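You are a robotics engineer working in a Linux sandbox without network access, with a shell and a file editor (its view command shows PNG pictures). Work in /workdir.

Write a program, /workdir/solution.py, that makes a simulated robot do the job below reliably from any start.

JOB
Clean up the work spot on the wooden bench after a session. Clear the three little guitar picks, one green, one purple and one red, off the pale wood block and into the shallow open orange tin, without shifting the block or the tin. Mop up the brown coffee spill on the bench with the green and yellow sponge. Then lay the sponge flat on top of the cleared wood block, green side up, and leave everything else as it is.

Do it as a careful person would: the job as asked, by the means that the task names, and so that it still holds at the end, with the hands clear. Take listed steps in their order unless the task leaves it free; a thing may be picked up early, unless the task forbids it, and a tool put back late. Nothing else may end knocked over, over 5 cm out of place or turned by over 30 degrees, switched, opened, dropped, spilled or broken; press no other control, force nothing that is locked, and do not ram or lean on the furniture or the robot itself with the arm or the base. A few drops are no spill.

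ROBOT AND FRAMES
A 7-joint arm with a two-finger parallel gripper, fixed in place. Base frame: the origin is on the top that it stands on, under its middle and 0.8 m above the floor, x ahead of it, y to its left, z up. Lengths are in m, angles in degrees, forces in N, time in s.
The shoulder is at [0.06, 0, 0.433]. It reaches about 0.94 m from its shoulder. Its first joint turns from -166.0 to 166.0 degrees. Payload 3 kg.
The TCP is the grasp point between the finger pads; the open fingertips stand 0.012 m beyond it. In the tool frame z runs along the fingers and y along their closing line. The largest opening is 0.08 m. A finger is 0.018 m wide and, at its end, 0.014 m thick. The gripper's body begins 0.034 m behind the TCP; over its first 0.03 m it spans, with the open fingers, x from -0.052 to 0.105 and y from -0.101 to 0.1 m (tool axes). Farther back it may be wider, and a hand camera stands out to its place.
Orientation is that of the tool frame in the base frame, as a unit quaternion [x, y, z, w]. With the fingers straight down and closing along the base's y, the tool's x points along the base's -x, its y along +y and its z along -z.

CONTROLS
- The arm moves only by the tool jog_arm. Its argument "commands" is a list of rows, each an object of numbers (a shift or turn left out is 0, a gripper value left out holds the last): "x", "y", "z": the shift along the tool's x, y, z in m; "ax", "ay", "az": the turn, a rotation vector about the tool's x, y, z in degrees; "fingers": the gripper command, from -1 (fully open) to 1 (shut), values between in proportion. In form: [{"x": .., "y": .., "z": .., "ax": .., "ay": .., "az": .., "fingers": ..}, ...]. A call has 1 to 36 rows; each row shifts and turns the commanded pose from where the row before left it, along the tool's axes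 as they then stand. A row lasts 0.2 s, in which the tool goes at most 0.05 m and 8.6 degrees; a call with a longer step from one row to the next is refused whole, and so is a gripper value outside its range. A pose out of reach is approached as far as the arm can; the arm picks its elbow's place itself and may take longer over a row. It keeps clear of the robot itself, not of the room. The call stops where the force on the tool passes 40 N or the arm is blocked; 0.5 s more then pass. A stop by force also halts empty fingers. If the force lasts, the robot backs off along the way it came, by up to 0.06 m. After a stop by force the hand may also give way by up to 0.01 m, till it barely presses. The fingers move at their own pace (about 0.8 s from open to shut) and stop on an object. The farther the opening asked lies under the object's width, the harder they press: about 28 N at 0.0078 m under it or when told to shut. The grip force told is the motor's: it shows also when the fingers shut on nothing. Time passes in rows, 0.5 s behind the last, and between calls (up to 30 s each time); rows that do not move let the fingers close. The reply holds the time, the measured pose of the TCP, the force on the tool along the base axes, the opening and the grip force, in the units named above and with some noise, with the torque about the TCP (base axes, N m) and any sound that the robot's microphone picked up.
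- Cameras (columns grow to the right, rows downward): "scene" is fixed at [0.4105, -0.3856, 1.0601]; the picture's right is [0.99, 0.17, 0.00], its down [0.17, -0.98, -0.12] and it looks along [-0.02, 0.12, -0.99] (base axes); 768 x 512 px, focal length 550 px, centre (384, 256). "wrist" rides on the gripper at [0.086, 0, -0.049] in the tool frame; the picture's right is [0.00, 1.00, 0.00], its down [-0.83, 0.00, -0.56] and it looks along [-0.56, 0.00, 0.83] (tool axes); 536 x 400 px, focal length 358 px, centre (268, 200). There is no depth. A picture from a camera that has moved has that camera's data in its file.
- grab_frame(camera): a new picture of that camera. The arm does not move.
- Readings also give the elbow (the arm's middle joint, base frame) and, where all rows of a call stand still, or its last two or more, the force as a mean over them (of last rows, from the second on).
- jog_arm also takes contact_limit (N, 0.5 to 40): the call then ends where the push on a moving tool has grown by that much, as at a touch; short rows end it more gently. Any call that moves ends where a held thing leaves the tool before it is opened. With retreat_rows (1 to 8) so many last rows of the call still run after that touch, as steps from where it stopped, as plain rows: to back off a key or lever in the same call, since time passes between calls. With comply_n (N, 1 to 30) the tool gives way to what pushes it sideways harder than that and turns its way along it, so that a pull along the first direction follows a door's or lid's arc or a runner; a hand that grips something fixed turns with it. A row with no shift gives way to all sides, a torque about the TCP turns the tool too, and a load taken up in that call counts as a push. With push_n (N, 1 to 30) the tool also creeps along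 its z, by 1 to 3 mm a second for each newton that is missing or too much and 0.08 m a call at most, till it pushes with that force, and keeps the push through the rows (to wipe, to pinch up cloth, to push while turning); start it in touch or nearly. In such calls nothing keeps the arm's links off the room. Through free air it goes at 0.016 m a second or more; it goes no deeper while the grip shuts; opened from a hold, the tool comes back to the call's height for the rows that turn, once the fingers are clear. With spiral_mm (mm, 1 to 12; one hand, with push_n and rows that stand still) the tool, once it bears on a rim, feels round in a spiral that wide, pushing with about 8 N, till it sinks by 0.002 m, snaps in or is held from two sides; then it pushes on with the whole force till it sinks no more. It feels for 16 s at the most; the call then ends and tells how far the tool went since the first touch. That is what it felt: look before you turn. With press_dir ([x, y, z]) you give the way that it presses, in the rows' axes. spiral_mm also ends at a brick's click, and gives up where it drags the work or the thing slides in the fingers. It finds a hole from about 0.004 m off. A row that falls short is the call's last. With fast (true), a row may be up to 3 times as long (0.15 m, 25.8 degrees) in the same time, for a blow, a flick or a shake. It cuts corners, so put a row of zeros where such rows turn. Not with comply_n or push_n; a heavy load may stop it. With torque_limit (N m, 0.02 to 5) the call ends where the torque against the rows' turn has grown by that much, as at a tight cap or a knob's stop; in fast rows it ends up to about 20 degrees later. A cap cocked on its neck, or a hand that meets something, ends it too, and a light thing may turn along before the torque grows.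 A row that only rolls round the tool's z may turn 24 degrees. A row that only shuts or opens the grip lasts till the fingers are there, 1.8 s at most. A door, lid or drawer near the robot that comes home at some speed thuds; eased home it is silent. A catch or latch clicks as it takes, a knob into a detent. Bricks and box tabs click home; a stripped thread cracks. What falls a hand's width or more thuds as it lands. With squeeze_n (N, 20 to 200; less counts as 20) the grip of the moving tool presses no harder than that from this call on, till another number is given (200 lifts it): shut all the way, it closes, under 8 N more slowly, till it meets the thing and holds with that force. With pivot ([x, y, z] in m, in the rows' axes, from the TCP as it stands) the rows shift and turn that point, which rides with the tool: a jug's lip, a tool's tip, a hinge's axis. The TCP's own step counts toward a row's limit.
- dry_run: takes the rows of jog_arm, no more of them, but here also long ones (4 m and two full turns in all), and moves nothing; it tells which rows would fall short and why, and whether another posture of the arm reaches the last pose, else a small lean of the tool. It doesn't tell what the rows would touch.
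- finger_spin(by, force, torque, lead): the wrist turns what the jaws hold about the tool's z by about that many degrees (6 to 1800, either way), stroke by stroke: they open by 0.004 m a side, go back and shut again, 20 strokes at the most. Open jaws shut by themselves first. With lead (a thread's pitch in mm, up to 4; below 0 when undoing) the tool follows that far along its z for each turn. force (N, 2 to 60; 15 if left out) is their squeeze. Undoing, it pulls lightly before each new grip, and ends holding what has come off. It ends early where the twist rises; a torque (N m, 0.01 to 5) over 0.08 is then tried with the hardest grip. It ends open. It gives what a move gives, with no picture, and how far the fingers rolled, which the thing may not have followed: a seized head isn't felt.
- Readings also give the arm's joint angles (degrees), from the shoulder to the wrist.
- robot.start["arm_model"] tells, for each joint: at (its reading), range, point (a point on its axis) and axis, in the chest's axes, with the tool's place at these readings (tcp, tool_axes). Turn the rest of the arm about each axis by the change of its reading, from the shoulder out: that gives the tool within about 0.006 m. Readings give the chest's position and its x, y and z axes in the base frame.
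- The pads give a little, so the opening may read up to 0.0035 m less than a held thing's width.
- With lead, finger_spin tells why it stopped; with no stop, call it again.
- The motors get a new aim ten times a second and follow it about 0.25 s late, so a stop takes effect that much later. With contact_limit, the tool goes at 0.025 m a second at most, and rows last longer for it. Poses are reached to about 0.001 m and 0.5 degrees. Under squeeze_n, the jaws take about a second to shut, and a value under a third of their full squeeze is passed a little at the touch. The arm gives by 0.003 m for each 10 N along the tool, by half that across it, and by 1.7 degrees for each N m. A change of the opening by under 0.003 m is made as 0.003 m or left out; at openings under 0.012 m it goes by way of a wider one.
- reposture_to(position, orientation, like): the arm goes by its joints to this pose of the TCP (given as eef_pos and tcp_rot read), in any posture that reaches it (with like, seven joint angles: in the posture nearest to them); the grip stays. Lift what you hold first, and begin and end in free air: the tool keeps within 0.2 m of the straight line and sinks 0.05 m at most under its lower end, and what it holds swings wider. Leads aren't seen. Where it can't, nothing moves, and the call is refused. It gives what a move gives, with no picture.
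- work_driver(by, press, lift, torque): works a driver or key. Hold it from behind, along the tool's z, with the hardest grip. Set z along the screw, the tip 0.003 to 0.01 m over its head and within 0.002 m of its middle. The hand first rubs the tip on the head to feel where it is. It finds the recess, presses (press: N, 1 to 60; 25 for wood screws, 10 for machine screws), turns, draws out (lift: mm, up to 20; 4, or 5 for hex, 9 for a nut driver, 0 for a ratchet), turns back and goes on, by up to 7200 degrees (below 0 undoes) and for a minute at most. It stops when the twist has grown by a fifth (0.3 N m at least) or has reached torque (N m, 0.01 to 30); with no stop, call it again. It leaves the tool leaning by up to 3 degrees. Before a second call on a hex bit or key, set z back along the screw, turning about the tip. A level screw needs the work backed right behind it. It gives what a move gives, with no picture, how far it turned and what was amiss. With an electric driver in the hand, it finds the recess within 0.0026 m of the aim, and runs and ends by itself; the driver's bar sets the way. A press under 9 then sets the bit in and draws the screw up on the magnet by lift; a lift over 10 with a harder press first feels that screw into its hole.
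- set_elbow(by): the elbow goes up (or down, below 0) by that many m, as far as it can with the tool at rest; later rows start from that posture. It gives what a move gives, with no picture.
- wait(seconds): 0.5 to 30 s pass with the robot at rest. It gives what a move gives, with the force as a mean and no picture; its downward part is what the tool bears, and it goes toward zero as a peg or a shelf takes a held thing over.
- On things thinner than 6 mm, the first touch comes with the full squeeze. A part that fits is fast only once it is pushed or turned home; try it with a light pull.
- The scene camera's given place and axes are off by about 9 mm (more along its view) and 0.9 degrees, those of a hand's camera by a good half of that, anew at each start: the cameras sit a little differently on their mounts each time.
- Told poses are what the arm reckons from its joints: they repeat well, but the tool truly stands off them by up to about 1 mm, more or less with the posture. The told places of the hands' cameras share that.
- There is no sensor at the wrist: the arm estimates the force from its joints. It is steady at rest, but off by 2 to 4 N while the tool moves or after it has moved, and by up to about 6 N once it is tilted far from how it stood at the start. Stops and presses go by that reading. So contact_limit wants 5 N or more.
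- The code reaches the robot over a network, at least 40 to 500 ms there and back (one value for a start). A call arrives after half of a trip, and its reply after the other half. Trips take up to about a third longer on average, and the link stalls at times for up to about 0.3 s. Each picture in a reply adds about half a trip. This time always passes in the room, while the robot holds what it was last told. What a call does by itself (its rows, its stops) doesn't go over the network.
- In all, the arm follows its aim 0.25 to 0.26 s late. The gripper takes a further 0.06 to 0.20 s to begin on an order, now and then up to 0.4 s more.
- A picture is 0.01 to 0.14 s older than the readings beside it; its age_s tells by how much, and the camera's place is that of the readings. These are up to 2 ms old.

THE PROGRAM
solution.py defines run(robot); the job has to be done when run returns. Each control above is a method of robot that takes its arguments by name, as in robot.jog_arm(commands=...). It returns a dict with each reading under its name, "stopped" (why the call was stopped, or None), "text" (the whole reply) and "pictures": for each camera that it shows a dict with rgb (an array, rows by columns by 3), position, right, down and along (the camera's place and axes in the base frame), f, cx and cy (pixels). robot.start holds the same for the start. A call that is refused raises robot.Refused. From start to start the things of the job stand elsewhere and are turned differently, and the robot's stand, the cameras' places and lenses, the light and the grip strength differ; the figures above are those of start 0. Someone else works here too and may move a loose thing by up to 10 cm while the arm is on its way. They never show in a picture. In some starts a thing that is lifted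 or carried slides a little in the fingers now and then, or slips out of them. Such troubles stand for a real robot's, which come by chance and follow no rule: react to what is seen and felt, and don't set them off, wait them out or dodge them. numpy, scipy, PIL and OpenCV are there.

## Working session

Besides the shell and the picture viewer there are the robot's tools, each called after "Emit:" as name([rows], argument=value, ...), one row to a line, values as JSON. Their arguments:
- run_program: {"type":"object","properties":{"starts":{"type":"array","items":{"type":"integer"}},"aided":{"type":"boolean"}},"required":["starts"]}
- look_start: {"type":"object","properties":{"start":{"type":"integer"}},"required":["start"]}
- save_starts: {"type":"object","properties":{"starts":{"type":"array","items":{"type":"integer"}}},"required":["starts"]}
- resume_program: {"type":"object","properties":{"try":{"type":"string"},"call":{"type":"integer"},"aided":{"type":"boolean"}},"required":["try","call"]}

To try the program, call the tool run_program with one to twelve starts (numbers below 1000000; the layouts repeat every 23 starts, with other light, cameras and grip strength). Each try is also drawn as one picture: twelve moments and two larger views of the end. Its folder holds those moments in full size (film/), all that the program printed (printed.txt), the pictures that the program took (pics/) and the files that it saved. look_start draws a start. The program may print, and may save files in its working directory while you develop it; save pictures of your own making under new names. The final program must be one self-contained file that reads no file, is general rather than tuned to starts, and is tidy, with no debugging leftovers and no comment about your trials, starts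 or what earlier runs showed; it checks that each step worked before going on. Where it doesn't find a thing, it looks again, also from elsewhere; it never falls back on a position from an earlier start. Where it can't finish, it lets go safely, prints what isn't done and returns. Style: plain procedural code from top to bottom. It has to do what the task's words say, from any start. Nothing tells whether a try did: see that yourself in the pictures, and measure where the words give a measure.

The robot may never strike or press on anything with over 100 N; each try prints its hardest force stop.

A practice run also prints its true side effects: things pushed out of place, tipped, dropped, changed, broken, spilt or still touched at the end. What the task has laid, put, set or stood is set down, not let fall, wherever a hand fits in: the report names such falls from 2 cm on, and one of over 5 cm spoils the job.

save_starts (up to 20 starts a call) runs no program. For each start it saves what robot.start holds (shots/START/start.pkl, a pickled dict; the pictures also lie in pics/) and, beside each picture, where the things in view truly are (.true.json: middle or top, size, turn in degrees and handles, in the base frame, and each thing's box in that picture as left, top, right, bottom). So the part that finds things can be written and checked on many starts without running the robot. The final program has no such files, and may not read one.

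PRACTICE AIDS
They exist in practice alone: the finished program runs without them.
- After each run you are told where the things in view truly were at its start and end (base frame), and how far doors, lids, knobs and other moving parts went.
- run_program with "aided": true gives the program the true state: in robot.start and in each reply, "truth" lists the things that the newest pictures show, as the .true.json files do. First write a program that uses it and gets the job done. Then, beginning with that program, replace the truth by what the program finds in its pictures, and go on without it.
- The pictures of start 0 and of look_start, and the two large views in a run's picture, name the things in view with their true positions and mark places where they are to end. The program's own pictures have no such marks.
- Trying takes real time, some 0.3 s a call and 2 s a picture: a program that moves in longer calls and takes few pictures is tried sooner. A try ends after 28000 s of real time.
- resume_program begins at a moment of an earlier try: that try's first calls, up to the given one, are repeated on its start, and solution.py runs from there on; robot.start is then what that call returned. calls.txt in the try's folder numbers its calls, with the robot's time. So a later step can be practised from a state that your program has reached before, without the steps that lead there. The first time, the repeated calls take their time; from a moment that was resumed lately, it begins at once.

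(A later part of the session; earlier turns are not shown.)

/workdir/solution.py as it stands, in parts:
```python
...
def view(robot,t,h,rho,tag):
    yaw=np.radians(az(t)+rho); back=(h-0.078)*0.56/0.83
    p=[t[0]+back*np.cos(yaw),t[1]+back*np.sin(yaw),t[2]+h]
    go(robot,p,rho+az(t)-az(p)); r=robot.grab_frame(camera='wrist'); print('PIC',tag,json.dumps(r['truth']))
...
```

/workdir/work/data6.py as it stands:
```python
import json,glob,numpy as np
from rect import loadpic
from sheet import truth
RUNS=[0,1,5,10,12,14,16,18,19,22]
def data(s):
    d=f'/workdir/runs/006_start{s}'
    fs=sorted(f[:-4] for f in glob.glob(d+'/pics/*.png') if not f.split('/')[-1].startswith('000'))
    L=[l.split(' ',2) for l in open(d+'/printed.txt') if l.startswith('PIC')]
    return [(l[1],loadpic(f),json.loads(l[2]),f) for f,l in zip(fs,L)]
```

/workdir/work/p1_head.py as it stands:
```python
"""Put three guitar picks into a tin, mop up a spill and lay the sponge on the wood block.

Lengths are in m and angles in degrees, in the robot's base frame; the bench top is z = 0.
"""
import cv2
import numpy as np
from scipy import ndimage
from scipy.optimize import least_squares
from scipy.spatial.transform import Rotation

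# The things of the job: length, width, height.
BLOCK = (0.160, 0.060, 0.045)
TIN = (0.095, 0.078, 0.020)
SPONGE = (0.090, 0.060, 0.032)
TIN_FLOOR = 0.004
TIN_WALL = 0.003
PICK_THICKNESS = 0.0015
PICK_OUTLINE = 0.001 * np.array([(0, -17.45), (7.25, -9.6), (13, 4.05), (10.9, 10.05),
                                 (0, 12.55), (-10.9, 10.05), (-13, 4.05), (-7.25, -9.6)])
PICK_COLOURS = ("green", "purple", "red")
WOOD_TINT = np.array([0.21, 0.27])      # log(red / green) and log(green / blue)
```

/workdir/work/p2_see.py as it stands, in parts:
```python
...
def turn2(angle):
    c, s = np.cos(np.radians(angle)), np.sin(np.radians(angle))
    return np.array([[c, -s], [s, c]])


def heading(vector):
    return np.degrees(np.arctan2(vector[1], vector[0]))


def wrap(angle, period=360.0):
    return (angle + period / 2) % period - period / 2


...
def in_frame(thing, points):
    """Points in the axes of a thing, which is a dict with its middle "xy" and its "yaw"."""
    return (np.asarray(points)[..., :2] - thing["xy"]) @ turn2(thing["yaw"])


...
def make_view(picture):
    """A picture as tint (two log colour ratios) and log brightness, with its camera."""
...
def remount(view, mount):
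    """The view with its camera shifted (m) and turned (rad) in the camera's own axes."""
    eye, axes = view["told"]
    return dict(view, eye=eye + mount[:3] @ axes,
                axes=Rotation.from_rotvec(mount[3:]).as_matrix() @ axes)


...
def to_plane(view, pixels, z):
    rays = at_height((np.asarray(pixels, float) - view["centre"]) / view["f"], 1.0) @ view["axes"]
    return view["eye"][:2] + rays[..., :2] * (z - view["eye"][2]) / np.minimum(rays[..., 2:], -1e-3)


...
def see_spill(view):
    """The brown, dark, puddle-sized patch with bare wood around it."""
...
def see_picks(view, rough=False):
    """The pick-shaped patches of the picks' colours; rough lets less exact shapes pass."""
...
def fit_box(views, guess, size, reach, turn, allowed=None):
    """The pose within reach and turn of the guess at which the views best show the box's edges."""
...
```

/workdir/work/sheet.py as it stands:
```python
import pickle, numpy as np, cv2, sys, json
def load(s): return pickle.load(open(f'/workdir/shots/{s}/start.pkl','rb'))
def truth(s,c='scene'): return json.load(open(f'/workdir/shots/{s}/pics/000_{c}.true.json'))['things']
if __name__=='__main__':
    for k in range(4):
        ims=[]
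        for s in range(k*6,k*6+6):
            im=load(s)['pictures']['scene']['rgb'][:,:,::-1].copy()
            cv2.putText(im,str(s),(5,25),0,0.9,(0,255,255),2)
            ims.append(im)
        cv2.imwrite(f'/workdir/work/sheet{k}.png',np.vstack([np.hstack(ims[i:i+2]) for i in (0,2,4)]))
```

```bash
cd /workdir/work && cat > t_cal.py <<'E'
import time,pickle,os
exec(open('p1_head.py').read()+open('p2_see.py').read())
from data6 import *
LEVEL=BLOCK[2]+PICK_THICKNESS/2
def calibrate(sightings):
    def misses(x):
        out=[x/np.array([.005]*3+[.009]*3)]
        for c in PICK_COLOURS:
            pts=np.array([to_plane(remount(v,x),p['pixel'],LEVEL) for v,P in sightings for p in P if p['colour']==c])
            if len(pts)>1: out.append(((pts-pts.mean(0))/0.0003).ravel())
        return np.concatenate(out)
    r=least_squares(misses,np.zeros(6),loss='soft_l1',x_scale=[.005]*3+[.009]*3)
    return r.x,np.sqrt(np.mean(r.fun[6:]**2))*0.3
for s in RUNS:
    D=data(s)
    S=[]
    for tag,p,t,f in D:
        if tag=='block':
            v=make_view(p); S.append((v,[q for q in see_picks(v) if q['misfit']<0.6]))
    tp=[x for x in t0 if x['name']=='guitar pick'] if 0 else [x for x in D[0][2] if x['name']=='guitar pick']
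    tc=np.array([np.array(x['centre'][:2])+turn2(x['yaw'])@[0,0.00245] for x in tp])
    for use in ([0,1,2,3],[0,1,2],[1,2],[0,1]):
        m,res=calibrate([S[i] for i in use])
        E=[];Z=[];Y=[]
        for v,P in S:
            for q in P:
                xy=to_plane(remount(v,m),q['pixel'],LEVEL); i=np.argmin(np.linalg.norm(tc-xy,axis=1)); E.append(xy-tc[i]); Y.append(wrap(q['yaw']-tp[i]['yaw']))
        E=np.array(E)*1000
        print(s,use,'m',np.round(m[:3]*1000,1),np.round(np.degrees(m[3:]),2),'res %.2f'%res,'err mean',E.mean(0).round(1),'max %.1f'%np.linalg.norm(E,axis=1).max(),'yaw',np.abs(Y).max().round(1))
E
python3 t_cal.py
```

```text
0 [0, 1, 2, 3] m [1.3 1.3 1.3] [-0.43  0.24 -0.3 ] res 0.09 err mean [ 0.1 -0.2] max 0.9 yaw 0.9
0 [0, 1, 2] m [ 0.5  1.5 -0. ] [-0.48  0.03 -0.12] res 0.05 err mean [ 0.2 -0.2] max 0.9 yaw 0.9
0 [1, 2] m [ 0.3 -0.1  0.1] [-0.02 -0.03 -0.02] res 0.05 err mean [ 0.2 -0.3] max 1.5 yaw 0.9
0 [0, 1] m [ 0.4  0.8 -1.4] [-0.3  -0.04 -0.02] res 0.05 err mean [ 0.1 -0.1] max 1.3 yaw 0.9
1 [0, 1, 2, 3] m [-1.6  3.3 -1.9] [ 0.36 -0.44  0.08] res 0.12 err mean [0.2 0.4] max 1.0 yaw 1.1
1 [0, 1, 2] m [-2.4  3.6 -0.2] [ 0.27 -0.67  0.11] res 0.08 err mean [0.3 0.5] max 1.7 yaw 1.1
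1 [1, 2] m [-0.5  4.   0.1] [ 0.13 -0.09 -0.08] res 0.05 err mean [0.2 0.5] max 1.8 yaw 1.1
1 [0, 1] m [-0.4  3.9  0. ] [ 0.24 -0.14 -0.1 ] res 0.07 err mean [0.2 0.6] max 1.9 yaw 1.1
5 [0, 1, 2, 3] m [1.5 3.9 0.4] [-0.06  0.27  0.06] res 0.11 err mean [ 0.7 -0.1] max 1.6 yaw 0.6
5 [0, 1, 2] m [ 1.9  3.4 -0.7] [ 0.08  0.35 -0.01] res 0.09 err mean [ 0.7 -0.1] max 1.3 yaw 0.6
5 [1, 2] m [0.7 3.3 0.2] [0.1  0.01 0.02] res 0.07 err mean [ 0.7 -0.1] max 1.5 yaw 0.6
5 [0, 1] m [0.4 3.3 0.2] [ 0.06 -0.01  0.01] res 0.06 err mean [ 0.8 -0.2] max 1.9 yaw 0.6
10 [0, 1, 2, 3] m [1.  3.2 9.7] [-0.47  0.24 -0.17] res 0.10 err mean [ 1.1 -1.2] max 2.3 yaw 0.9
10 [0, 1, 2] m [-0.2  4.2  6. ] [-0.57 -0.02 -0.24] res 0.09 err mean [ 0.7 -1.2] max 2.4 yaw 0.9
10 [1, 2] m [-0.3  2.4  0.4] [ 0.07 -0.08 -0.06] res 0.07 err mean [ 0.1 -1.5] max 4.1 yaw 0.9
10 [0, 1] m [0.1 2.  0.6] [ 0.05 -0.1  -0.06] res 0.06 err mean [-0.1 -1.4] max 4.4 yaw 0.9
12 [0, 1, 2, 3] m [-1.4  1.2 -2.3] [-0.16  0.17  0.18] res 0.09 err mean [-0.7  0.9] max 1.7 yaw 0.8
12 [0, 1, 2] m [-2.   1.4 -2. ] [-0.22  0.01  0.23] res 0.08 err mean [-0.7  0.9] max 1.7 yaw 0.8
12 [1, 2] m [-1.7  0.4  0.1] [0.07 0.1  0.03] res 0.06 err mean [-0.7  0.8] max 2.1 yaw 0.8
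12 [0, 1] m [-1.2  1.2 -1.5] [-0.15  0.21  0.11] res 0.06 err mean [-0.6  0.9] max 1.8 yaw 0.8
14 [0, 1, 2, 3] m [-2.4  0.6  3.8] [0.17 0.16 0.06] res 0.11 err mean [1.2 0.1] max 1.9 yaw 1.6
14 [0, 1, 2] m [-2.2  0.9  2.7] [0.1  0.21 0.11] res 0.10 err mean [1.4 0.2] max 2.0 yaw 1.6
14 [1, 2] m [-2.4  1.2  0. ] [0.01 0.17 0.06] res 0.04 err mean [1.9 0.2] max 2.6 yaw 1.6
14 [0, 1] m [-1.7 -0.2  2.2] [0.39 0.27 0.12] res 0.07 err mean [1.4 0.2] max 2.1 yaw 1.6
16 [0, 1, 2, 3] m [0.7 0.1 5. ] [ 0.52  0.05 -0.22] res 0.09 err mean [-0.4  0.5] max 1.3 yaw 0.7
16 [0, 1, 2] m [0.9 0.8 1.4] [ 0.32  0.1  -0.09] res 0.06 err mean [-0.5  0.6] max 2.1 yaw 0.7
16 [1, 2] m [0.4 1.7 0. ] [ 0.06 -0.04 -0.02] res 0.03 err mean [-0.5  0.7] max 2.5 yaw 0.7
16 [0, 1] m [0.4 0.7 1.5] [ 0.33 -0.03 -0.  ] res 0.06 err mean [-0.6  0.6] max 1.8 yaw 0.7
18 [0, 1, 2, 3] m [ 0.2 -0.6 -2.4] [-0.05 -0.06 -0.02] res 0.11 err mean [0.4 0. ] max 0.8 yaw 1.2
18 [0, 1, 2] m [-0.2  0.  -0.4] [-0.22 -0.18 -0.03] res 0.06 err mean [0.4 0.1] max 1.4 yaw 1.2
18 [1, 2] m [ 0.3 -0.6  0. ] [-0.01 -0.02 -0.  ] res 0.06 err mean [0.5 0. ] max 1.3 yaw 1.2
18 [0, 1] m [ 0.1 -0.3 -1.1] [-0.1  -0.11 -0.07] res 0.05 err mean [0.4 0.1] max 1.1 yaw 1.2
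19 [0, 1, 2, 3] m [ 2.4 -8.6 -7.7] [-0.28 -0.07 -0.08] res 0.12 err mean [ 0.3 -0.1] max 1.5 yaw 1.4
19 [0, 1, 2] m [ 1.6 -7.4 -1.7] [-0.54 -0.26 -0.1 ] res 0.08 err mean [0.4 0.1] max 3.1 yaw 1.4
19 [1, 2] m [ 2.3 -8.7  0.3] [-0.14 -0.04  0.03] res 0.06 err mean [0.5 0.1] max 3.3 yaw 1.4
19 [0, 1] m [ 1.8 -8.  -2.3] [-0.38 -0.23 -0.12] res 0.10 err mean [0.4 0.1] max 2.8 yaw 1.4
22 [0, 1, 2, 3] m [ 0.1 -1.9  7.3] [-0.   0.4  0. ] res 0.18 err mean [ 0.1 -0.6] max 1.1 yaw 1.6
22 [0, 1, 2] m [-0.  -1.6  5.4] [-0.07  0.36  0.11] res 0.20 err mean [ 0.2 -0.5] max 1.1 yaw 1.6
22 [1, 2] m [-1.2 -1.8  0.5] [-0.02  0.   -0.03] res 0.21 err mean [ 0.5 -0.5] max 2.6 yaw 1.6
22 [0, 1] m [-0.3 -2.5  3.6] [0.13 0.25 0.15] res 0.19 err mean [ 0.2 -0.6] max 1.6 yaw 1.6
```

```bash
cd /workdir/work && cat > t_box.py <<'E'
import time,pickle,os
src=open('t_cal.py').read().split('for s in RUNS')[0]
exec(src)
def mask(v):
    v['shown'][315:,:125]=False; v['shown'][315:,400:]=False; v['shown'][365:,:]=False
    return v
for s in RUNS:
    D=data(s); S=[]
    for tag,p,t,f in D:
        if tag=='block':
            v=mask(make_view(p)); S.append((v,[q for q in see_picks(v) if q['misfit']<0.6]))
    m,res=calibrate(S)
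    V=[remount(v,m) for v,P in S]
    pts=np.array([to_plane(V[1],q['pixel'],LEVEL) for q in S[1][1]])
    d=np.linalg.svd(pts-pts.mean(0))[2][0]
    tb=[x for x in D[0][2] if x['name']=='wood block'][0]
    def allowed(places,yaw):
        return np.all([ (np.abs((p-places)@turn2(yaw))<np.array(BLOCK[:2])/2-0.003).all(1) for p in pts],0)
    out=[]
    for use in ([0,1,2,3],[0],[1],[2],[3],[1,2]):
        t0=time.time()
        b=fit_box([V[i] for i in use],{'xy':pts.mean(0),'yaw':heading(d)},BLOCK,0.05,36,allowed)
        e=in_frame({'xy':np.array(tb['centre'][:2]),'yaw':tb['yaw']},b['xy'])*1000
        out.append('%4.1f %4.1f %4.1f s%.1f'%(*e,wrap(b['yaw']-tb['yaw'],180),b['score']))
    print(s,'dy%.0f'%wrap(heading(d)-tb['yaw'],180),' | '.join(out),'%.1fs'%(time.time()-t0))
E
python3 t_box.py
```

```text
0 dy-5 -2.1 -1.5 -1.2 s9.4 | -2.0 -1.4 -0.2 s11.3 | -0.9  1.5  0.8 s10.0 |  2.2 -2.5 -0.2 s10.2 | -2.1 -3.5 -1.2 s9.7 |  2.1  1.5  0.8 s9.1 0.8s
1 dy13 -1.4 -1.6 -0.2 s9.5 | -2.4 -0.7 -0.2 s10.8 | -1.5  2.3  0.8 s10.1 |  2.6 -1.6 -0.2 s9.8 |  0.4 -4.0 -5.2 s8.7 | -1.5  2.3  0.8 s9.1 0.8s
5 dy-6  2.3 -1.9 -0.1 s8.9 |  2.3 -0.9 -0.1 s10.4 | -1.7  2.1 -0.1 s9.7 |  4.3 -1.9 -1.1 s9.6 | 41.6 17.8  1.9 s9.0 | -2.7  2.1 -0.1 s9.0 0.8s
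10 dy-10  1.6  3.1  0.9 s9.0 |  1.6  1.1 -0.1 s11.1 | 22.5  1.4  3.9 s9.7 |  1.7  4.1 -0.1 s10.5 | -44.4  2.0  0.9 s8.7 |  1.7  3.1 -0.1 s9.7 0.6s
12 dy18  4.2  0.2  2.1 s9.0 |  2.4 -0.8  0.1 s10.2 |  4.4 -1.8  0.1 s9.8 |  3.4  1.2  0.1 s10.5 | -28.5 -2.3 -3.9 s9.2 |  4.2  1.2  1.1 s9.9 1.1s
14 dy-7  1.5 -1.1 -0.7 s9.9 |  0.5 -1.1 -0.7 s11.3 |  0.6  1.9  0.3 s10.1 |  2.5 -1.1 -0.7 s10.0 |  1.5 -0.1  1.3 s9.8 |  1.6 -0.1 -2.7 s9.5 0.6s
16 dy-7 -1.0  0.2 -2.5 s9.4 | -2.1  0.3 -2.5 s10.4 | -0.1  1.5 -0.5 s10.4 | -5.2 -2.4 -0.5 s10.2 | -4.1  2.6 -0.5 s9.5 | -0.1  1.5 -0.5 s10.0 1.0s
18 dy-15  2.6 -2.3 -0.2 s9.2 |  2.6 -1.3 -0.2 s10.7 | 43.6  4.8  1.8 s9.1 |  2.6 -2.3 -0.2 s9.4 | -5.4 -2.3 -0.2 s9.1 |  2.6 -2.3 -0.2 s8.7 1.0s
19 dy-5 -4.2 -2.3  0.1 s9.7 |  1.8 -2.2  0.1 s10.7 | -4.7  2.8  0.1 s9.9 | -5.2 -2.3  0.1 s9.8 | -5.9 -3.1 -1.9 s9.9 | -5.2 -2.3  0.1 s9.3 1.0s
22 dy-26  4.5  0.0 -3.7 s8.7 | -2.4  1.6 -3.7 s10.1 | -1.5  1.1 -0.7 s9.5 |  1.4 -3.0 -0.7 s9.5 |  5.4 -3.2 -1.7 s9.6 | -1.5  1.1 -0.7 s9.2 0.8s
```

```bash
cd /workdir && for r in 004 005; do echo == $r; sed -n '/^def run/,$p' runs/${r}_start8/solution.py; cut -c1-190 runs/${r}_start8/printed.txt | tail -n 42; done; python3 - <<'E'
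import pickle
s=pickle.load(open('/workdir/shots/0/start.pkl','rb')); print(s.keys()); print(s['arm_model'])
E
```

```text
== 004
def run(robot):
    upd(robot.start); T=robot.start
    home=np.array([0.524,0.08])
    go(robot,[0.53,0.08,0.12],down(180)); r=robot.grab_frame(camera='wrist')
    for al,de,dz in [(23,.002,0),(23,.003,0),(-23,.004,0),(23,.003,.0006),(0,.003,0),(45,.003,0),(70,.003,0),(90,.003,0),(110,.003,0),(23,.006,0),(23,0.003,0.0012)]:
        pk=near(r,home); a=np.radians(pk['yaw']); Rz=np.array([[np.cos(a),-np.sin(a)],[np.sin(a),np.cos(a)]])
        V=(PICK-[0,-0.00245])@Rz.T+pk['centre'][:2]; cen=np.array([0,0.00245])@Rz.T+pk['centre'][:2]
        d=np.radians(pk['yaw']+al); n=np.array([np.cos(d),np.sin(d)]); w=V@n; W=w.max()-w.min()
        c=cen+n*((w.max()+w.min())/2-cen@n)
        yaw=(pk['yaw']+al+90-90)%180+90
        print('TRIAL',al,de,dz,pk['centre'],pk['yaw'],pk['tilt'],'W',round(W,4),'yaw',yaw)
        go(robot,[c[0],c[1],0.075],down(yaw),w=W+0.008)
        go(robot,[c[0],c[1],0.062],down(yaw))
        go(robot,[c[0],c[1],0.052],down(yaw),step=0.001,contact_limit=5,tag='touch')
        if dz: go(robot,S['p']+[0,0,dz],tag='up')
        grip(robot,W-de)
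        r=go(robot,[c[0],c[1],0.085],down(yaw),step=0.01,tag='lift')
        q=near(r,home); print('   reply',q['centre'],q['yaw'],q['tilt'])
        r=robot.grab_frame(camera='wrist'); q=near(r,home); print('   held',q['centre'],q['yaw'],q['tilt'], things(r,'wood block')[0]['centre'])
        go(robot,[home[0],home[1],0.075],down(180))
        go(robot,[home[0],home[1],0.060],down(180))
        grip(robot,W+0.008)
        r=go(robot,[home[0],home[1],0.09],down(180))
        r=robot.grab_frame(camera='wrist')
touch t 77.2 p [0.5226, 0.0806, 0.0573] F [-0.3, 0.0, 0.0] op 0.034 gf 0.0 stopped in row 9: the force on the tool changed by
grip t 78.6 p [0.5226, 0.0806, 0.0573] F [-0.6, 0.1, 0.2] op 0.0241 gf 0.2 
lift t 80.1 p [0.5225, 0.08, 0.0853] F [-0.1, 1.4, 0.1] op 0.0241 gf 0.0 
   reply [0.519, 0.073, 0.046] 117.0 0
   held [0.519, 0.073, 0.046] 117.0 0 [0.576, 0.08, 0.023]
grip t 84.8 p [0.5243, 0.08, 0.06] F [0.9, 0.0, -0.1] op 0.0352 gf 0.2 
TRIAL 70 0.003 0 [0.519, 0.073, 0.046] 117.0 0 W 0.0296 yaw 97.0
touch t 92.3 p [0.5186, 0.0722, 0.0571] F [0.3, -0.5, 0.4] op 0.0381 gf 0.0 stopped in row 7: the force on the tool changed by
grip t 93.5 p [0.5186, 0.0722, 0.0572] F [-0.2, -0.9, 0.1] op 0.0289 gf 11.1 
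lift t 94.8 p [0.5185, 0.0723, 0.0852] F [-1.9, -0.2, 0.1] op 0.0289 gf 10.7 
   reply [0.518, 0.075, 0.074] 109.0 1
   held [0.518, 0.075, 0.074] 109.0 1 [0.576, 0.08, 0.023]
grip t 100.8 p [0.5241, 0.0797, 0.0602] F [-0.9, -0.2, 0.3] op 0.0377 gf 0.1 
TRIAL 90 0.003 0 [0.521, 0.08, 0.046] -167.0 0 W 0.03 yaw 193.0
touch t 106.9 p [0.5212, 0.0799, 0.0573] F [-0.3, -0.7, -1.0] op 0.0377 gf 0.0 stopped in row 8: the force on the tool changed by
grip t 108.0 p [0.5212, 0.0799, 0.0573] F [-0.3, -0.4, -1.2] op 0.0292 gf 14.3 
lift t 109.4 p [0.5204, 0.0805, 0.0844] F [-1.6, -0.3, -1.9] op 0.0292 gf 13.9 
   reply [0.52, 0.08, 0.073] -167.0 0
   held [0.521, 0.08, 0.074] -167.0 0 [0.576, 0.08, 0.023]
grip t 113.1 p [0.5243, 0.0798, 0.0597] F [-1.1, 1.1, 1.0] op 0.0385 gf 0.1 
TRIAL 110 0.003 0 [0.525, 0.079, 0.046] 180.0 0 W 0.0296 yaw 200.0
touch t 119.2 p [0.5247, 0.0779, 0.057] F [-1.0, 3.5, 0.5] op 0.0385 gf 0.1 stopped in row 8: the force on the tool changed by
grip t 120.3 p [0.5247, 0.0778, 0.057] F [-1.1, 3.2, 0.0] op 0.0292 gf 11.5 
lift t 121.8 p [0.5242, 0.0784, 0.0848] F [0.0, 0.4, -0.6] op 0.0292 gf 11.4 
   reply [0.524, 0.079, 0.073] 179.0 0
   held [0.524, 0.079, 0.073] 179.0 0 [0.576, 0.08, 0.023]
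grip t 125.7 p [0.5237, 0.0802, 0.0604] F [-1.0, 0.2, 0.8] op 0.0381 gf 0.1 
TRIAL 23 0.006 0 [0.524, 0.081, 0.046] 159.0 0 W 0.0244 yaw 92.0
touch t 133.6 p [0.5212, 0.079, 0.0572] F [0.2, -1.0, 0.6] op 0.0318 gf 0.1 stopped in row 8: the force on the tool changed by
grip t 135.3 p [0.5213, 0.079, 0.0574] F [0.4, -1.0, 0.1] op 0.0233 gf 22.1 
lift t 136.7 p [0.5207, 0.0789, 0.0851] F [-0.8, -0.7, -0.9] op 0.0233 gf 22.3 
   reply [0.523, 0.081, 0.073] 160.0 0
   held [0.523, 0.08, 0.073] 160.0 0 [0.575, 0.08, 0.023]
grip t 142.2 p [0.5235, 0.079, 0.0603] F [0.6, 0.9, -0.2] op 0.0322 gf 0.0 
TRIAL 23 0.003 0.0012 [0.522, 0.081, 0.046] -112.0 0 W 0.0244 yaw 181.0
touch t 147.9 p [0.5245, 0.0787, 0.057] F [-2.1, 0.5, 0.2] op 0.0322 gf 0.1 stopped in row 8: the force on the tool changed by
up t 148.8 p [0.5246, 0.0789, 0.0581] F [-1.9, 0.4, -0.4] op 0.0322 gf 0.0 
grip t 150.0 p [0.5247, 0.0789, 0.0586] F [-2.1, 1.5, 0.7] op 0.0215 gf 0.0 
lift t 151.4 p [0.5236, 0.0775, 0.0849] F [-0.8, 0.9, -1.0] op 0.0215 gf 0.0 
   reply [0.523, 0.08, 0.046] -112.0 0
   held [0.523, 0.08, 0.046] -112.0 0 [0.575, 0.08, 0.023]
grip t 154.9 p [0.5245, 0.08, 0.0593] F [-0.2, -0.1, -0.5] op 0.0322 gf 0.1 
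== 005
def run(robot):
    upd(robot.start); T=robot.start
    sp=onplane(T['pictures']['scene'],255,264,0); print('spill',sp)
    s=things(T,'sponge')[0]; c=np.array(s['centre']); yaw=83.6+0
    go(robot,[sp[0],sp[1],0.16],down(0)) if 0 else None
    go(robot,[c[0],c[1],0.15],down(yaw)); robot.grab_frame(camera='wrist')
    go(robot,[c[0],c[1],0.022],down(yaw),tag='dn'); robot.grab_frame(camera='wrist')
    for w in (0.06,0.056,0.052,0.048): grip(robot,w)
    r=robot.grab_frame(camera='wrist'); print(things(r,'sponge'))
    r=go(robot,[c[0],c[1],0.12],down(yaw),tag='up'); print(things(r,'sponge'))
    robot.grab_frame(camera='wrist')
    go(robot,[sp[0],sp[1]-0.0,0.12],down(yaw)); robot.grab_frame(camera='wrist')
    go(robot,[sp[0],sp[1],0.035],down(yaw),tag='dn')
    r=go(robot,[sp[0],sp[1],0.012],down(yaw),step=0.002,contact_limit=5,tag='touch'); print(things(r,'sponge'))
    upd(robot.wait(seconds=1),'wait')
    go(robot,[sp[0],sp[1]-0.06,0.12],down(yaw)) if 0 else None
    z=S['p'][2]
    def look():
        p=S['p'].copy()
        go(robot,[p[0],p[1],0.1],down(yaw)); go(robot,[sp[0],sp[1]-0.09,0.13],down(yaw)); r=robot.grab_frame(camera='wrist'); print(things(r,'sponge'))
    look()
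    go(robot,[sp[0]-0.05,sp[1],0.05],down(yaw)); go(robot,[sp[0]-0.05,sp[1],z+0.002],down(yaw),tag='dn')
    r=go(robot,[sp[0]+0.05,sp[1],S['p'][2]],down(yaw),step=0.01,push_n=5,tag='wipe'); print(r['text']); print(things(r,'sponge'))
    look()
    go(robot,[sp[0]+0.05,sp[1],0.05],down(yaw)); go(robot,[sp[0]+0.05,sp[1],z+0.002],down(yaw),tag='dn')
    r=go(robot,[sp[0]-0.05,sp[1],S['p'][2]],down(yaw),step=0.01,push_n=8,tag='wipe'); print(things(r,'sponge'))
    r=go(robot,[sp[0]+0.05,sp[1],S['p'][2]],down(yaw),step=0.01,push_n=8,tag='wipe'); print(things(r,'sponge'))
    look()
    b=things(T,'wood block')[0]['centre']
    go(robot,[c[0],c[1],0.12],down(180)); robot.grab_frame(camera='scene')
    go(robot,[c[0],c[1],0.035],down(180),tag='dn')
    r=go(robot,[c[0],c[1],0.012],down(180),step=0.002,contact_limit=5,tag='touch')
    grip(robot,0.08); r=go(robot,[c[0],c[1],0.12],down(180));r=robot.grab_frame(camera='wrist'); print(things(r,'sponge'))
 t 0.0 p [0.4158, -0.2505, 0.2941] F [0.0, 0.0, 0.0] op 0.0799 gf 0.1 
spill [ 0.34539135 -0.10525995  0.        ]
dn t 5.0 p [0.5413, -0.0854, 0.0226] F [-1.3, -0.2, -0.1] op 0.0799 gf 0.1 
grip t 6.8 p [0.5408, -0.0853, 0.0226] F [-1.5, -0.7, -0.9] op 0.0607 gf 1.7 
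grip t 8.0 p [0.5408, -0.0853, 0.0227] F [-1.6, -0.6, -0.4] op 0.0555 gf 3.2 
grip t 9.1 p [0.5408, -0.0853, 0.0228] F [-1.6, -0.5, -0.4] op 0.0518 gf 4.9 stopped in row 1: the held thing left the tool; th
grip t 10.2 p [0.5408, -0.0853, 0.0229] F [-1.5, -0.5, -0.3] op 0.0481 gf 5.0 
[{'name': 'sponge', 'centre': [0.541, -0.085, 0.016], 'corners': [[0.515, -0.038, 0.003], [0.505, -0.125, 0.003], [0.566, -0.132, 0.003], [0.576, -0.045, 0.003]], 'top_z': 0.032}]
up t 12.0 p [0.5398, -0.0848, 0.1199] F [-1.0, 1.4, -0.7] op 0.0481 gf 5.3 
[{'name': 'sponge', 'centre': [0.54, -0.085, 0.113], 'corners': [[0.514, -0.038, 0.1], [0.504, -0.125, 0.1], [0.565, -0.132, 0.1], [0.575, -0.045, 0.1]], 'top_z': 0.13}]
dn t 15.8 p [0.3459, -0.1059, 0.0342] F [-1.7, -0.9, -0.4] op 0.0481 gf 5.3 
touch t 18.4 p [0.3463, -0.1054, 0.0209] F [-1.2, 0.3, 2.7] op 0.0485 gf 6.1 stopped in row 9: the force on the tool changed by
[{'name': 'sponge', 'centre': [0.346, -0.105, 0.016], 'corners': [[0.321, -0.058, 0.003], [0.311, -0.146, 0.003], [0.372, -0.152, 0.029], [0.381, -0.065, 0.003]], 'top_z': 0.032}]
wait t 20.2 p [0.3463, -0.1054, 0.0209] F [-1.3, 0.3, 2.9] op 0.0485 gf 5.9 
[{'name': 'sponge', 'centre': [0.345, -0.195, 0.124], 'corners': [[0.32, -0.148, 0.111], [0.31, -0.236, 0.111], [0.37, -0.243, 0.111], [0.38, -0.155, 0.111]], 'top_z': 0.14}]
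dn t 25.4 p [0.2956, -0.1055, 0.0236] F [-0.5, 0.9, 0.3] op 0.0481 gf 5.2 
wipe t 28.2 p [0.395, -0.1046, 0.02] F [-3.9, 0.3, 4.6] op 0.0485 gf 5.8 
time: 28.2
eef_pos: [0.395, -0.1046, 0.02]
tcp_rot: [0.746, 0.666, -0.001, 0.001]
force: [-3.9, 0.3, 4.6]
ft_torque: [0.09, -0.14, -0.06]
opening: 0.0485
gripper_force: 5.8
joint angles: [-18.7, 40.7, 4.0, 152.0, 12.6, -13.0, 68.4]
elbow: [0.316, -0.0812, 0.619]
joints allow a turn about the tool's z of: [120.0, -360.0]
chest position: [-0.0, 0.0001, 0.4328]
chest axes: [[1.0, 0.0, 0.0], [0.0, 1.0, 0.0], [0.0, 0.0, 1.0]]
[{'name': 'sponge', 'centre': [0.394, -0.104, 0.016], 'corners': [[0.369, -0.057, 0.004], [0.359, -0.145, 0.004], [0.42, -0.152, 0.029], [0.43, -0.064, 0.029]], 'top_z': 0.032}]
[{'name': 'sponge', 'centre': [0.345, -0.196, 0.122], 'corners': [[0.32, -0.149, 0.109], [0.31, -0.236, 0.134], [0.371, -0.243, 0.134], [0.381, -0.156, 0.109]], 'top_z': 0.138}]
dn t 33.4 p [0.3955, -0.1049, 0.0232] F [-0.2, -0.6, -0.9] op 0.0481 gf 5.3 
wipe t 37.3 p [0.2985, -0.1053, 0.0182] F [-0.4, 0.6, 3.5] op 0.0496 gf 4.4 stopped in row 11: the held thing left the tool; t
[{'name': 'sponge', 'centre': [0.299, -0.105, 0.016], 'corners': [[0.273, -0.059, 0.029], [0.263, -0.145, 0.029], [0.324, -0.153, 0.003], [0.334, -0.065, 0.003]], 'top_z': 0.033}]
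wipe t 40.1 p [0.3938, -0.1059, 0.0161] F [-5.2, -0.6, 7.3] op 0.0485 gf 5.7 
[{'name': 'sponge', 'centre': [0.392, -0.106, 0.016], 'corners': [[0.367, -0.058, 0.004], [0.357, -0.146, 0.004], [0.418, -0.153, 0.029], [0.428, -0.066, 0.028]], 'top_z': 0.033}]
go t 41.3 p [0.3941, -0.1054, 0.0889] F [-0.6, 0.0, -0.1] op 0.0481 gf 5.6 stopped in row 2: the held thing left the tool; th
[{'name': 'sponge', 'centre': [0.345, -0.195, 0.124], 'corners': [[0.32, -0.147, 0.137], [0.31, -0.235, 0.137], [0.37, -0.242, 0.112], [0.381, -0.155, 0.137]], 'top_z': 0.141}]
dn t 48.0 p [0.5408, -0.0849, 0.0357] F [-1.3, 0.1, -1.3] op 0.0481 gf 5.7 
touch t 51.0 p [0.54, -0.0845, 0.018] F [0.0, 0.1, 1.3] op 0.0481 gf 5.4 stopped in row 11: the force on the tool changed b
grip t 52.4 p [0.5396, -0.0844, 0.0177] F [-0.2, -0.1, -1.4] op 0.0799 gf 0.0 
[{'name': 'sponge', 'centre': [0.54, -0.085, 0.016], 'corners': [[0.585, -0.055, 0.029], [0.495, -0.055, 0.029], [0.496, -0.115, 0.029], [0.585, -0.115, 0.029]], 'top_z': 0.032}]
dict_keys(['stopped', 'text', 'time', 'eef_pos', 'tcp_rot', 'force', 'ft_torque', 'opening', 'gripper_force', 'joint angles', 'elbow', 'chest position', 'chest axes', 'pictures', 'arm_model'])
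{'at': [-73.5, 7.27, -0.51, 132.24, 0.12, 40.47, -74.05], 'range': [[-164.0, 164.0], [-99.0, 99.0], [-164.0, 164.0], [6.0, 174.0], [-164.0, 164.0], [-33.0, 179.0], [-209.0, 119.0]], 'point': [[0.06, 0.0, 0.0], [0.06, 0.0, 0.0], [0.0714, -0.0383, 0.3135], [0.0939, -0.117, 0.3031], [0.1797, -0.4171, 0.0646], [0.1797, -0.4171, 0.0646], [0.2038, -0.5018, -0.0423]], 'axis': [[0.0, 0.0, 1.0], [0.9588, 0.284, 0.0], [0.0359, -0.1213, 0.992], [0.9613, 0.2756, -0.0011], [0.1782, -0.6245, -0.7605], [0.9617, 0.274, 0.0003], [0.0004, -0.0003, -1.0]], 'slides': [False, False, False, False, False, False, False], 'tcp': [0.2038, -0.5018, -0.1423], 'tool_axes': [[-1.0, 0.0008, -0.0004], [0.0008, 1.0, -0.0003], [0.0004, -0.0003, -1.0]]}
```

```bash
cd /workdir/work && python3 - <<'E'
from data6 import *
import numpy as np
for s in RUNS:
    D=data(s); T0=truth(s); T1=D[-1][2]
    for n in ['sponge','orange pick tin','wood block','guitar pick','egg shaker','coffee mug']:
        a=[t['centre'] for t in T0 if t['name']==n]; b=[t['centre'] for t in T1 if t['name']==n]
        for x in b:
            if a and np.linalg.norm(np.array(a)-x,axis=1).min()>0.003: print(s,n,a,x)
names=set()
for s in range(23):
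    T=truth(s)+truth(s,'wrist')+(truth(s+23) if s+23<40 else [])
    for t in T: names.add((t['name'],tuple(t.get('size',[]))))
    def g(n):
        l=[t for t in T if t['name']==n]; return l[0] if l else None
    def pol(c): return 'r%.2f az%4.0f'%(np.hypot(c[0]-.06,c[1]),np.degrees(np.arctan2(c[1],c[0]-.06)))
    sp=g('sponge'); b=g('wood block'); t=g('orange pick tin')
    o=''
    if sp:
        C=np.array(sp['corners'])[:,:2]; e=[C[1]-C[0],C[2]-C[1]]; e=max(e,key=np.linalg.norm); az=np.degrees(np.arctan2(sp['centre'][1],sp['centre'][0]-.06))
        o='sp '+pol(sp['centre'])+' rel%4.0f'%((np.degrees(np.arctan2(e[1],e[0]))-az+90)%180-90)
    print(s,'blk',b and pol(b['centre']),'tin',t and pol(t['centre']),o)
print(sorted(names))
E
```

```text
0 blk r0.47 az -31 tin r0.30 az -34 sp r0.80 az -41 rel  78
1 blk r0.41 az  19 tin r0.37 az  49 sp r0.67 az   2 rel -13
2 blk r0.65 az   9 tin r0.53 az  32 sp r0.82 az  -1 rel  40
3 blk r0.54 az  64 tin r0.30 az  66 sp r0.67 az  50 rel  55
4 blk r0.45 az  17 tin r0.34 az  64 sp r0.60 az  -5 rel  18
5 blk r0.57 az  62 tin r0.23 az  50 sp r0.53 az  48 rel -80
6 blk r0.48 az  16 tin r0.35 az  29 sp r0.46 az -13 rel  18
7 blk r0.65 az   7 tin r0.63 az  18 sp r0.83 az  -2 rel  21
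8 blk r0.52 az   9 tin r0.52 az  21 sp r0.49 az -10 rel -86
9 blk r0.50 az   9 tin r0.37 az  40 sp r0.64 az -12 rel  57
10 blk r0.29 az  17 tin r0.46 az  42 sp r0.26 az  51 rel  85
11 blk r0.40 az  72 tin r0.34 az  57 sp r0.62 az  52 rel  -9
12 blk r0.38 az -72 tin r0.56 az -53 sp r0.22 az -35 rel   5
13 blk r0.40 az  19 tin r0.34 az  48 sp r0.49 az  -9 rel  64
14 blk r0.46 az  16 tin r0.37 az  -2 sp r0.74 az   2 rel -60
15 blk r0.67 az  17 tin r0.39 az  15 sp r0.80 az   4 rel -53
16 blk r0.43 az -33 tin r0.32 az -16 sp r0.77 az -54 rel  21
17 blk r0.31 az -25 tin r0.57 az   0 sp r0.22 az  18 rel -10
18 blk r0.35 az  22 tin r0.27 az  80 sp r0.55 az   4 rel  21
19 blk r0.39 az  19 tin r0.25 az  29 sp r0.65 az   1 rel  78
20 blk r0.40 az  19 tin None sp r0.36 az  -8 rel -83
21 blk r0.42 az  18 tin r0.43 az  33 sp r0.65 az  -8 rel -21
22 blk r0.55 az  10 tin r0.56 az  -3 sp r0.86 az   4 rel -36
[('CD case', (0.01, 0.142, 0.125)), ('backup drive', (0.13, 0.17, 0.05)), ('backup drive copy key', ()), ('backup drive cord', ()), ('backup drive erase key', ()), ('backup drive plug', (0.028, 0.032, 0.038)), ('cell charger', (0.135, 0.115, 0.03)), ('cell charger cord', ()), ('cell charger plug', (0.028, 0.032, 0.038)), ('cell charger refresh key', ()), ('cell tester', (0.1, 0.09, 0.028)), ('cell tester test key', ()), ('egg shaker', (0.042, 0.056, 0.039)), ('guitar pick', (0.026, 0.03, 0.002)), ('metronome', (0.116, 0.115, 0.22)), ('metronome pendulum', ()), ('metronome release switch', ()), ('metronome tempo weight', ()), ('mug', (0.116, 0.078, 0.095)), ('notebook', (0.155, 0.21, 0.013)), ('orange pick tin', (0.078, 0.095, 0.02)), ('rechargeable cell', (0.013, 0.05, 0.013)), ('sponge', ()), ('steel bookend', (0.05, 0.1, 0.122)), ('wood block', (0.16, 0.06, 0.045))]
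```

```bash
cd /workdir/work && cat > t_bare.py <<'E'
import sys
exec(open('p1_head.py').read()+open('p2_see.py').read())
from sheet import load
from data6 import *
def bare_wood(view):
    tint = cv2.GaussianBlur(view["tint"], (0, 0), 1.5)
    red, yellow = tint[...,0], tint[...,1]
    mask = (np.abs(red - 0.6*yellow) < 0.085) & (yellow > -0.16) & (yellow<0.17) & (view["light"] > 2.9) & view["shown"]
    mask = ndimage.binary_opening(mask, np.ones((5, 5)))
    labels, _ = ndimage.label(mask)
    return (np.bincount(labels.ravel()) > 5000)[labels] & mask
if __name__=='__main__':
    ims=[]
    for s in map(int,sys.argv[1:]):
        p=load(s)['pictures']['scene']; v=make_view(p); b=bare_wood(v)
        im=(255*(p['rgb'][:,:,::-1]/255.)**0.6); im[b]=im[b]*0.6+np.array([0,100,0]); im=cv2.resize(im.astype('u1'),None,fx=.6,fy=.6,interpolation=cv2.INTER_AREA)
        cv2.putText(im,str(s),(5,25),0,0.9,(0,255,255),2); ims.append(im)
    cv2.imwrite('o.png',np.vstack([np.hstack(ims[i:i+3]) for i in range(0,len(ims),3)]))
E
python3 t_bare.py 0 2 4 5 7 8 10 12 17 18 19 22
```

```text
(no output)
```

View /workdir/work/o.png

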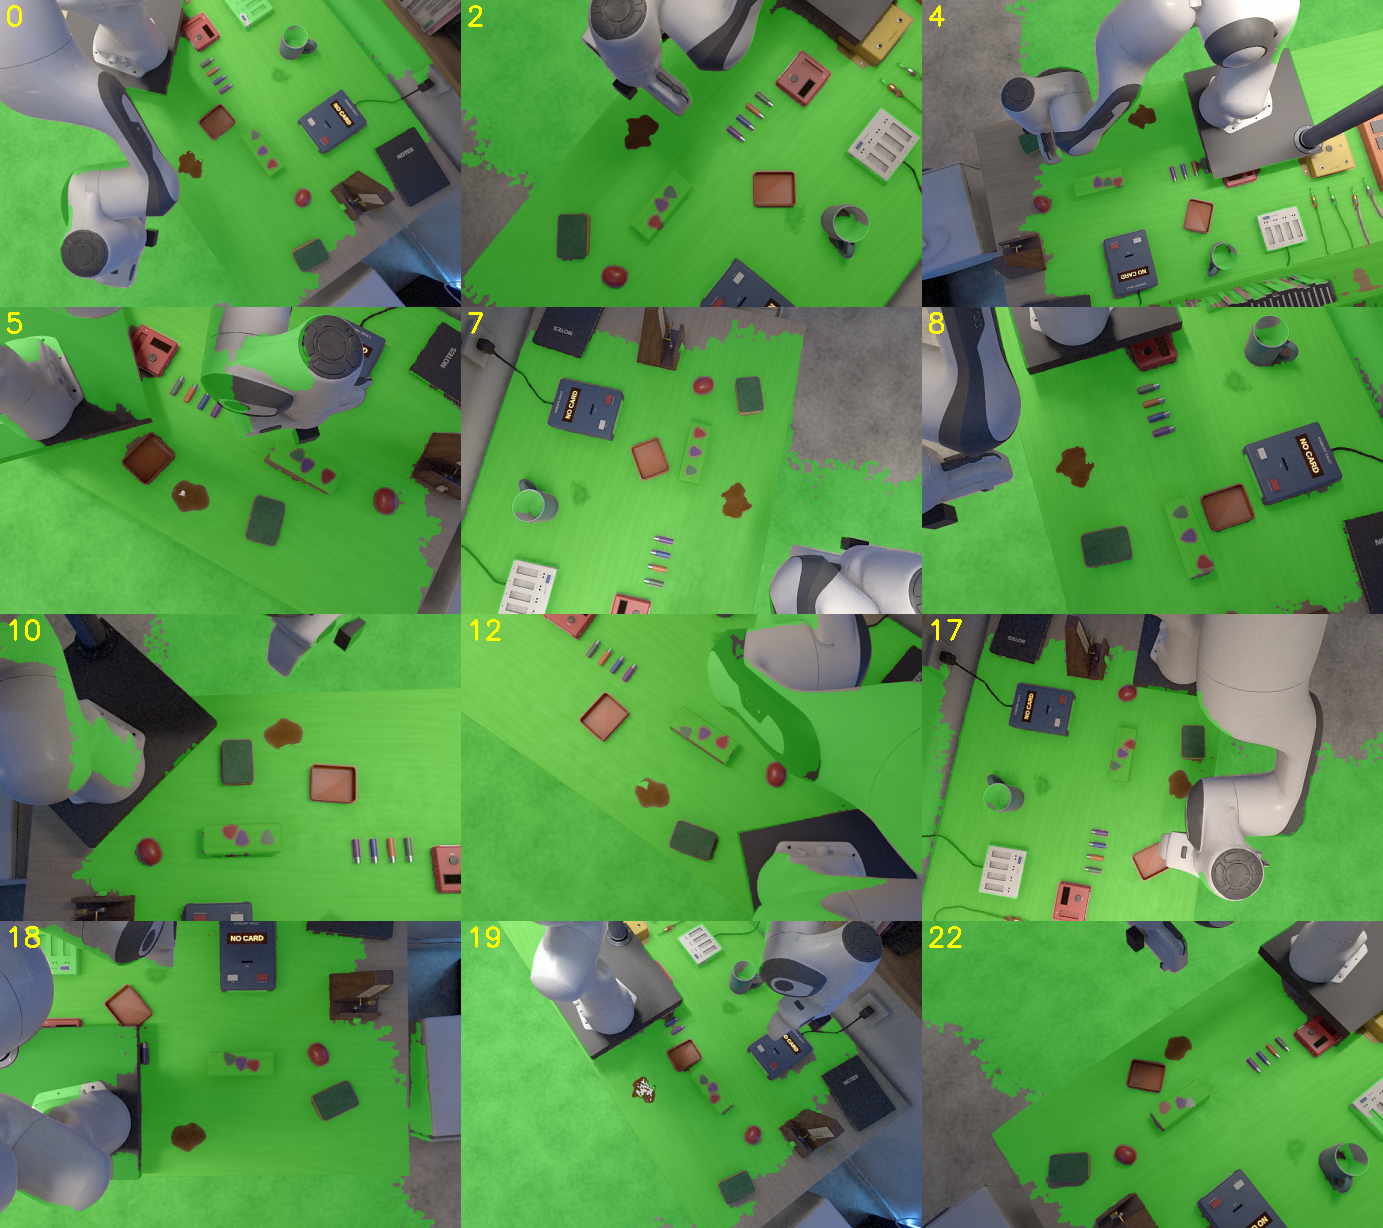

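```bash
cd /workdir/work && cat > lay.py <<'E'
exec(open('/workdir/work/p1_head.py').read()+open('/workdir/work/p2_see.py').read())
from sheet import load,truth
def layout(s):
    T=truth(s)+truth(s,'wrist')+(truth(s+23) if s+23<40 else [])
    def g(n):
        l=[t for t in T if t['name']==n]; return l[0] if l else None
    return g
if __name__=='__main__':
  for s in range(23):
    g=layout(s); b=g('wood block'); fr={'xy':np.array(b['centre'][:2]),'yaw':b['yaw']}
    d=g('backup drive')
    sp=see_spill(make_view(load(s)['pictures']['scene'])) or (s+23<40 and see_spill(make_view(load(s+23)['pictures']['scene'])))
    def f(n):
        t=g(n); return '   --      ' if t is None else '%5.2f %5.2f'%tuple(in_frame(fr,np.array(t['centre'][:2])))
    print('%2d'%s,'yaw%5.0f'%b['yaw'],'mug',f('mug'),'met',f('metronome'),'drv',f('backup drive'),'egg',f('egg shaker'),'| tin',f('orange pick tin'),'spo',f('sponge'),'spill',sp and '%5.2f %5.2f'%tuple(in_frame(fr,sp['xy'])),'base %5.2f %5.2f'%tuple(in_frame(fr,np.array([.06,0]))))
E
python3 lay.py
```

```text
 0 yaw  -45 mug -0.21  0.29 met    --       drv    --       egg    --       | tin -0.16 -0.06 spo  0.34 -0.06 spill -0.08 -0.19 base -0.46 -0.12
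 1 yaw    0 mug -0.25  0.32 met    --       drv  0.01  0.26 egg    --       | tin -0.14  0.15 spo  0.28 -0.11 spill -0.14 -0.18 base -0.38 -0.13
 2 yaw    0 mug    --       met    --       drv    --       egg    --       | tin -0.19  0.18 spo  0.18 -0.11 spill -0.09 -0.13 base -0.64 -0.10
 3 yaw   45 mug -0.26  0.32 met    --       drv -0.00  0.26 egg    --       | tin -0.24 -0.07 spo  0.16 -0.11 spill -0.16 -0.19 base -0.51 -0.17
 4 yaw    0 mug    --       met  0.28  0.16 drv -0.04  0.26 egg  0.19  0.02 | tin -0.28  0.18 spo  0.16 -0.19 spill -0.18 -0.17 base -0.43 -0.13
 5 yaw   45 mug    --       met  0.28  0.16 drv -0.04  0.26 egg  0.19  0.02 | tin -0.31 -0.15 spo -0.02 -0.15 spill -0.19 -0.17 base -0.55 -0.17
 6 yaw    0 mug    --       met    --       drv -0.08  0.26 egg  0.19  0.02 | tin -0.16  0.04 spo -0.02 -0.23 spill -0.20 -0.17 base -0.47 -0.13
 7 yaw    0 mug    --       met    --       drv    --       egg    --       | tin -0.04  0.11 spo  0.19 -0.11 spill -0.10 -0.14 base -0.64 -0.08
 8 yaw    0 mug -0.34  0.32 met    --       drv -0.08  0.26 egg  0.19  0.02 | tin -0.03  0.10 spo -0.04 -0.17 spill -0.23 -0.18 base -0.52 -0.08
 9 yaw    0 mug    --       met    --       drv    --       egg  0.19  0.02 | tin -0.21  0.16 spo  0.13 -0.22 spill -0.20 -0.17 base -0.50 -0.08
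10 yaw -135 mug -0.21  0.27 met  0.28  0.16 drv  0.05  0.21 egg  0.19  0.02 | tin -0.20 -0.11 spo  0.00 -0.16 spill -0.12 -0.23 base  0.26 -0.14
11 yaw   45 mug -0.21  0.26 met    --       drv  0.05  0.20 egg    --       | tin -0.02 -0.11 spo  0.26 -0.11 spill -0.09 -0.24 base -0.36 -0.18
12 yaw  135 mug -0.13  0.32 met    --       drv  0.13  0.26 egg  0.19  0.02 | tin -0.22 -0.09 spo  0.12 -0.21 spill -0.02 -0.17 base  0.34 -0.17
13 yaw    0 mug    --       met  0.28  0.16 drv  0.01  0.26 egg  0.19  0.02 | tin -0.15  0.12 spo  0.11 -0.21 spill -0.13 -0.18 base -0.38 -0.13
14 yaw    0 mug    --       met    --       drv    --       egg    --       | tin -0.07 -0.14 spo  0.30 -0.11 spill -0.20 -0.18 base -0.44 -0.13
15 yaw    0 mug -0.21  0.26 met    --       drv  0.05  0.20 egg    --       | tin -0.27 -0.10 spo  0.16 -0.14 spill -0.08 -0.24 base -0.64 -0.19
16 yaw  -45 mug -0.28  0.32 met    --       drv -0.02  0.26 egg    --       | tin -0.15  0.07 spo  0.33 -0.21 spill -0.17 -0.17 base -0.43 -0.09
17 yaw  180 mug    --       met    --       drv    --       egg    --       | tin -0.29 -0.14 spo  0.07 -0.20 spill -0.05 -0.18 base  0.28 -0.13
18 yaw    0 mug -0.24  0.32 met    --       drv  0.02  0.26 egg    --       | tin -0.27  0.14 spo  0.23 -0.09 spill -0.13 -0.16 base -0.32 -0.13
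19 yaw    0 mug    --       met  0.28  0.16 drv  0.02  0.26 egg    --       | tin -0.15 -0.01 spo  0.28 -0.12 spill False base -0.37 -0.13
20 yaw    0 mug    --       met  0.28  0.16 drv  0.01  0.26 egg  0.19  0.02 | tin    --       spo -0.03 -0.18 spill -0.13 -0.19 base -0.38 -0.13
21 yaw    0 mug    --       met    --       drv    --       egg  0.19  0.02 | tin -0.04  0.10 spo  0.25 -0.22 spill -0.14 -0.16 base -0.40 -0.13
22 yaw    0 mug    --       met    --       drv    --       egg    --       | tin  0.02 -0.12 spo  0.32 -0.04 spill -0.11 -0.13 base -0.54 -0.09
```

```bash
cd /workdir/work
cat > t_bare.py <<'E'
import sys
exec(open('p1_head.py').read()+open('p2_see.py').read())
from sheet import load
from data6 import *
def bare_wood(view):
    stack = cv2.GaussianBlur(np.dstack([view["tint"], view["light"] * 0.3]), (0, 0), 1.6)
    slope = np.sqrt(sum(cv2.Sobel(stack, cv2.CV_32F, *d, scale=1 / 8) ** 2 for d in ((1, 0), (0, 1))).sum(2))
    even = (slope < 0.016) & (np.linalg.norm(stack[..., :2], axis=2) < 0.3) & view["shown"]
    labels, count = ndimage.label(ndimage.binary_opening(even, np.ones((5, 5))))
    sizes = np.bincount(labels.ravel())
    tints = np.stack([np.bincount(labels.ravel(), stack[..., c].ravel()) / sizes for c in (0, 1)], 1)
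    good = (sizes > 2500) & (np.linalg.norm(tints, axis=1) < 0.14)
    good[0] = False
    return ndimage.binary_closing(good[labels], np.ones((3, 3)))
if __name__=='__main__':
    ims=[]
    for s in map(int,sys.argv[2:]):
        p=load(s)['pictures']['scene'] if sys.argv[1]=='s' else [d for d in data(s) if d[0]==sys.argv[1]][0][1]
        v=make_view(p); b=bare_wood(v)
        im=(255*(p['rgb'][:,:,::-1]/255.)**0.6); im[b]=im[b]*0.6+np.array([0,100,0]); im=cv2.resize(im.astype('u1'),None,fx=.6,fy=.6,interpolation=cv2.INTER_AREA)
        cv2.putText(im,str(s),(5,25),0,0.9,(0,255,255),2); ims.append(im)
    cv2.imwrite('o.png',np.vstack([np.hstack(ims[i:i+3]) for i in range(0,len(ims),3)]))
E
python3 t_bare.py s 0 2 4 5 7 8 10 12 17 18 19 22
```

```text
(no output)
```

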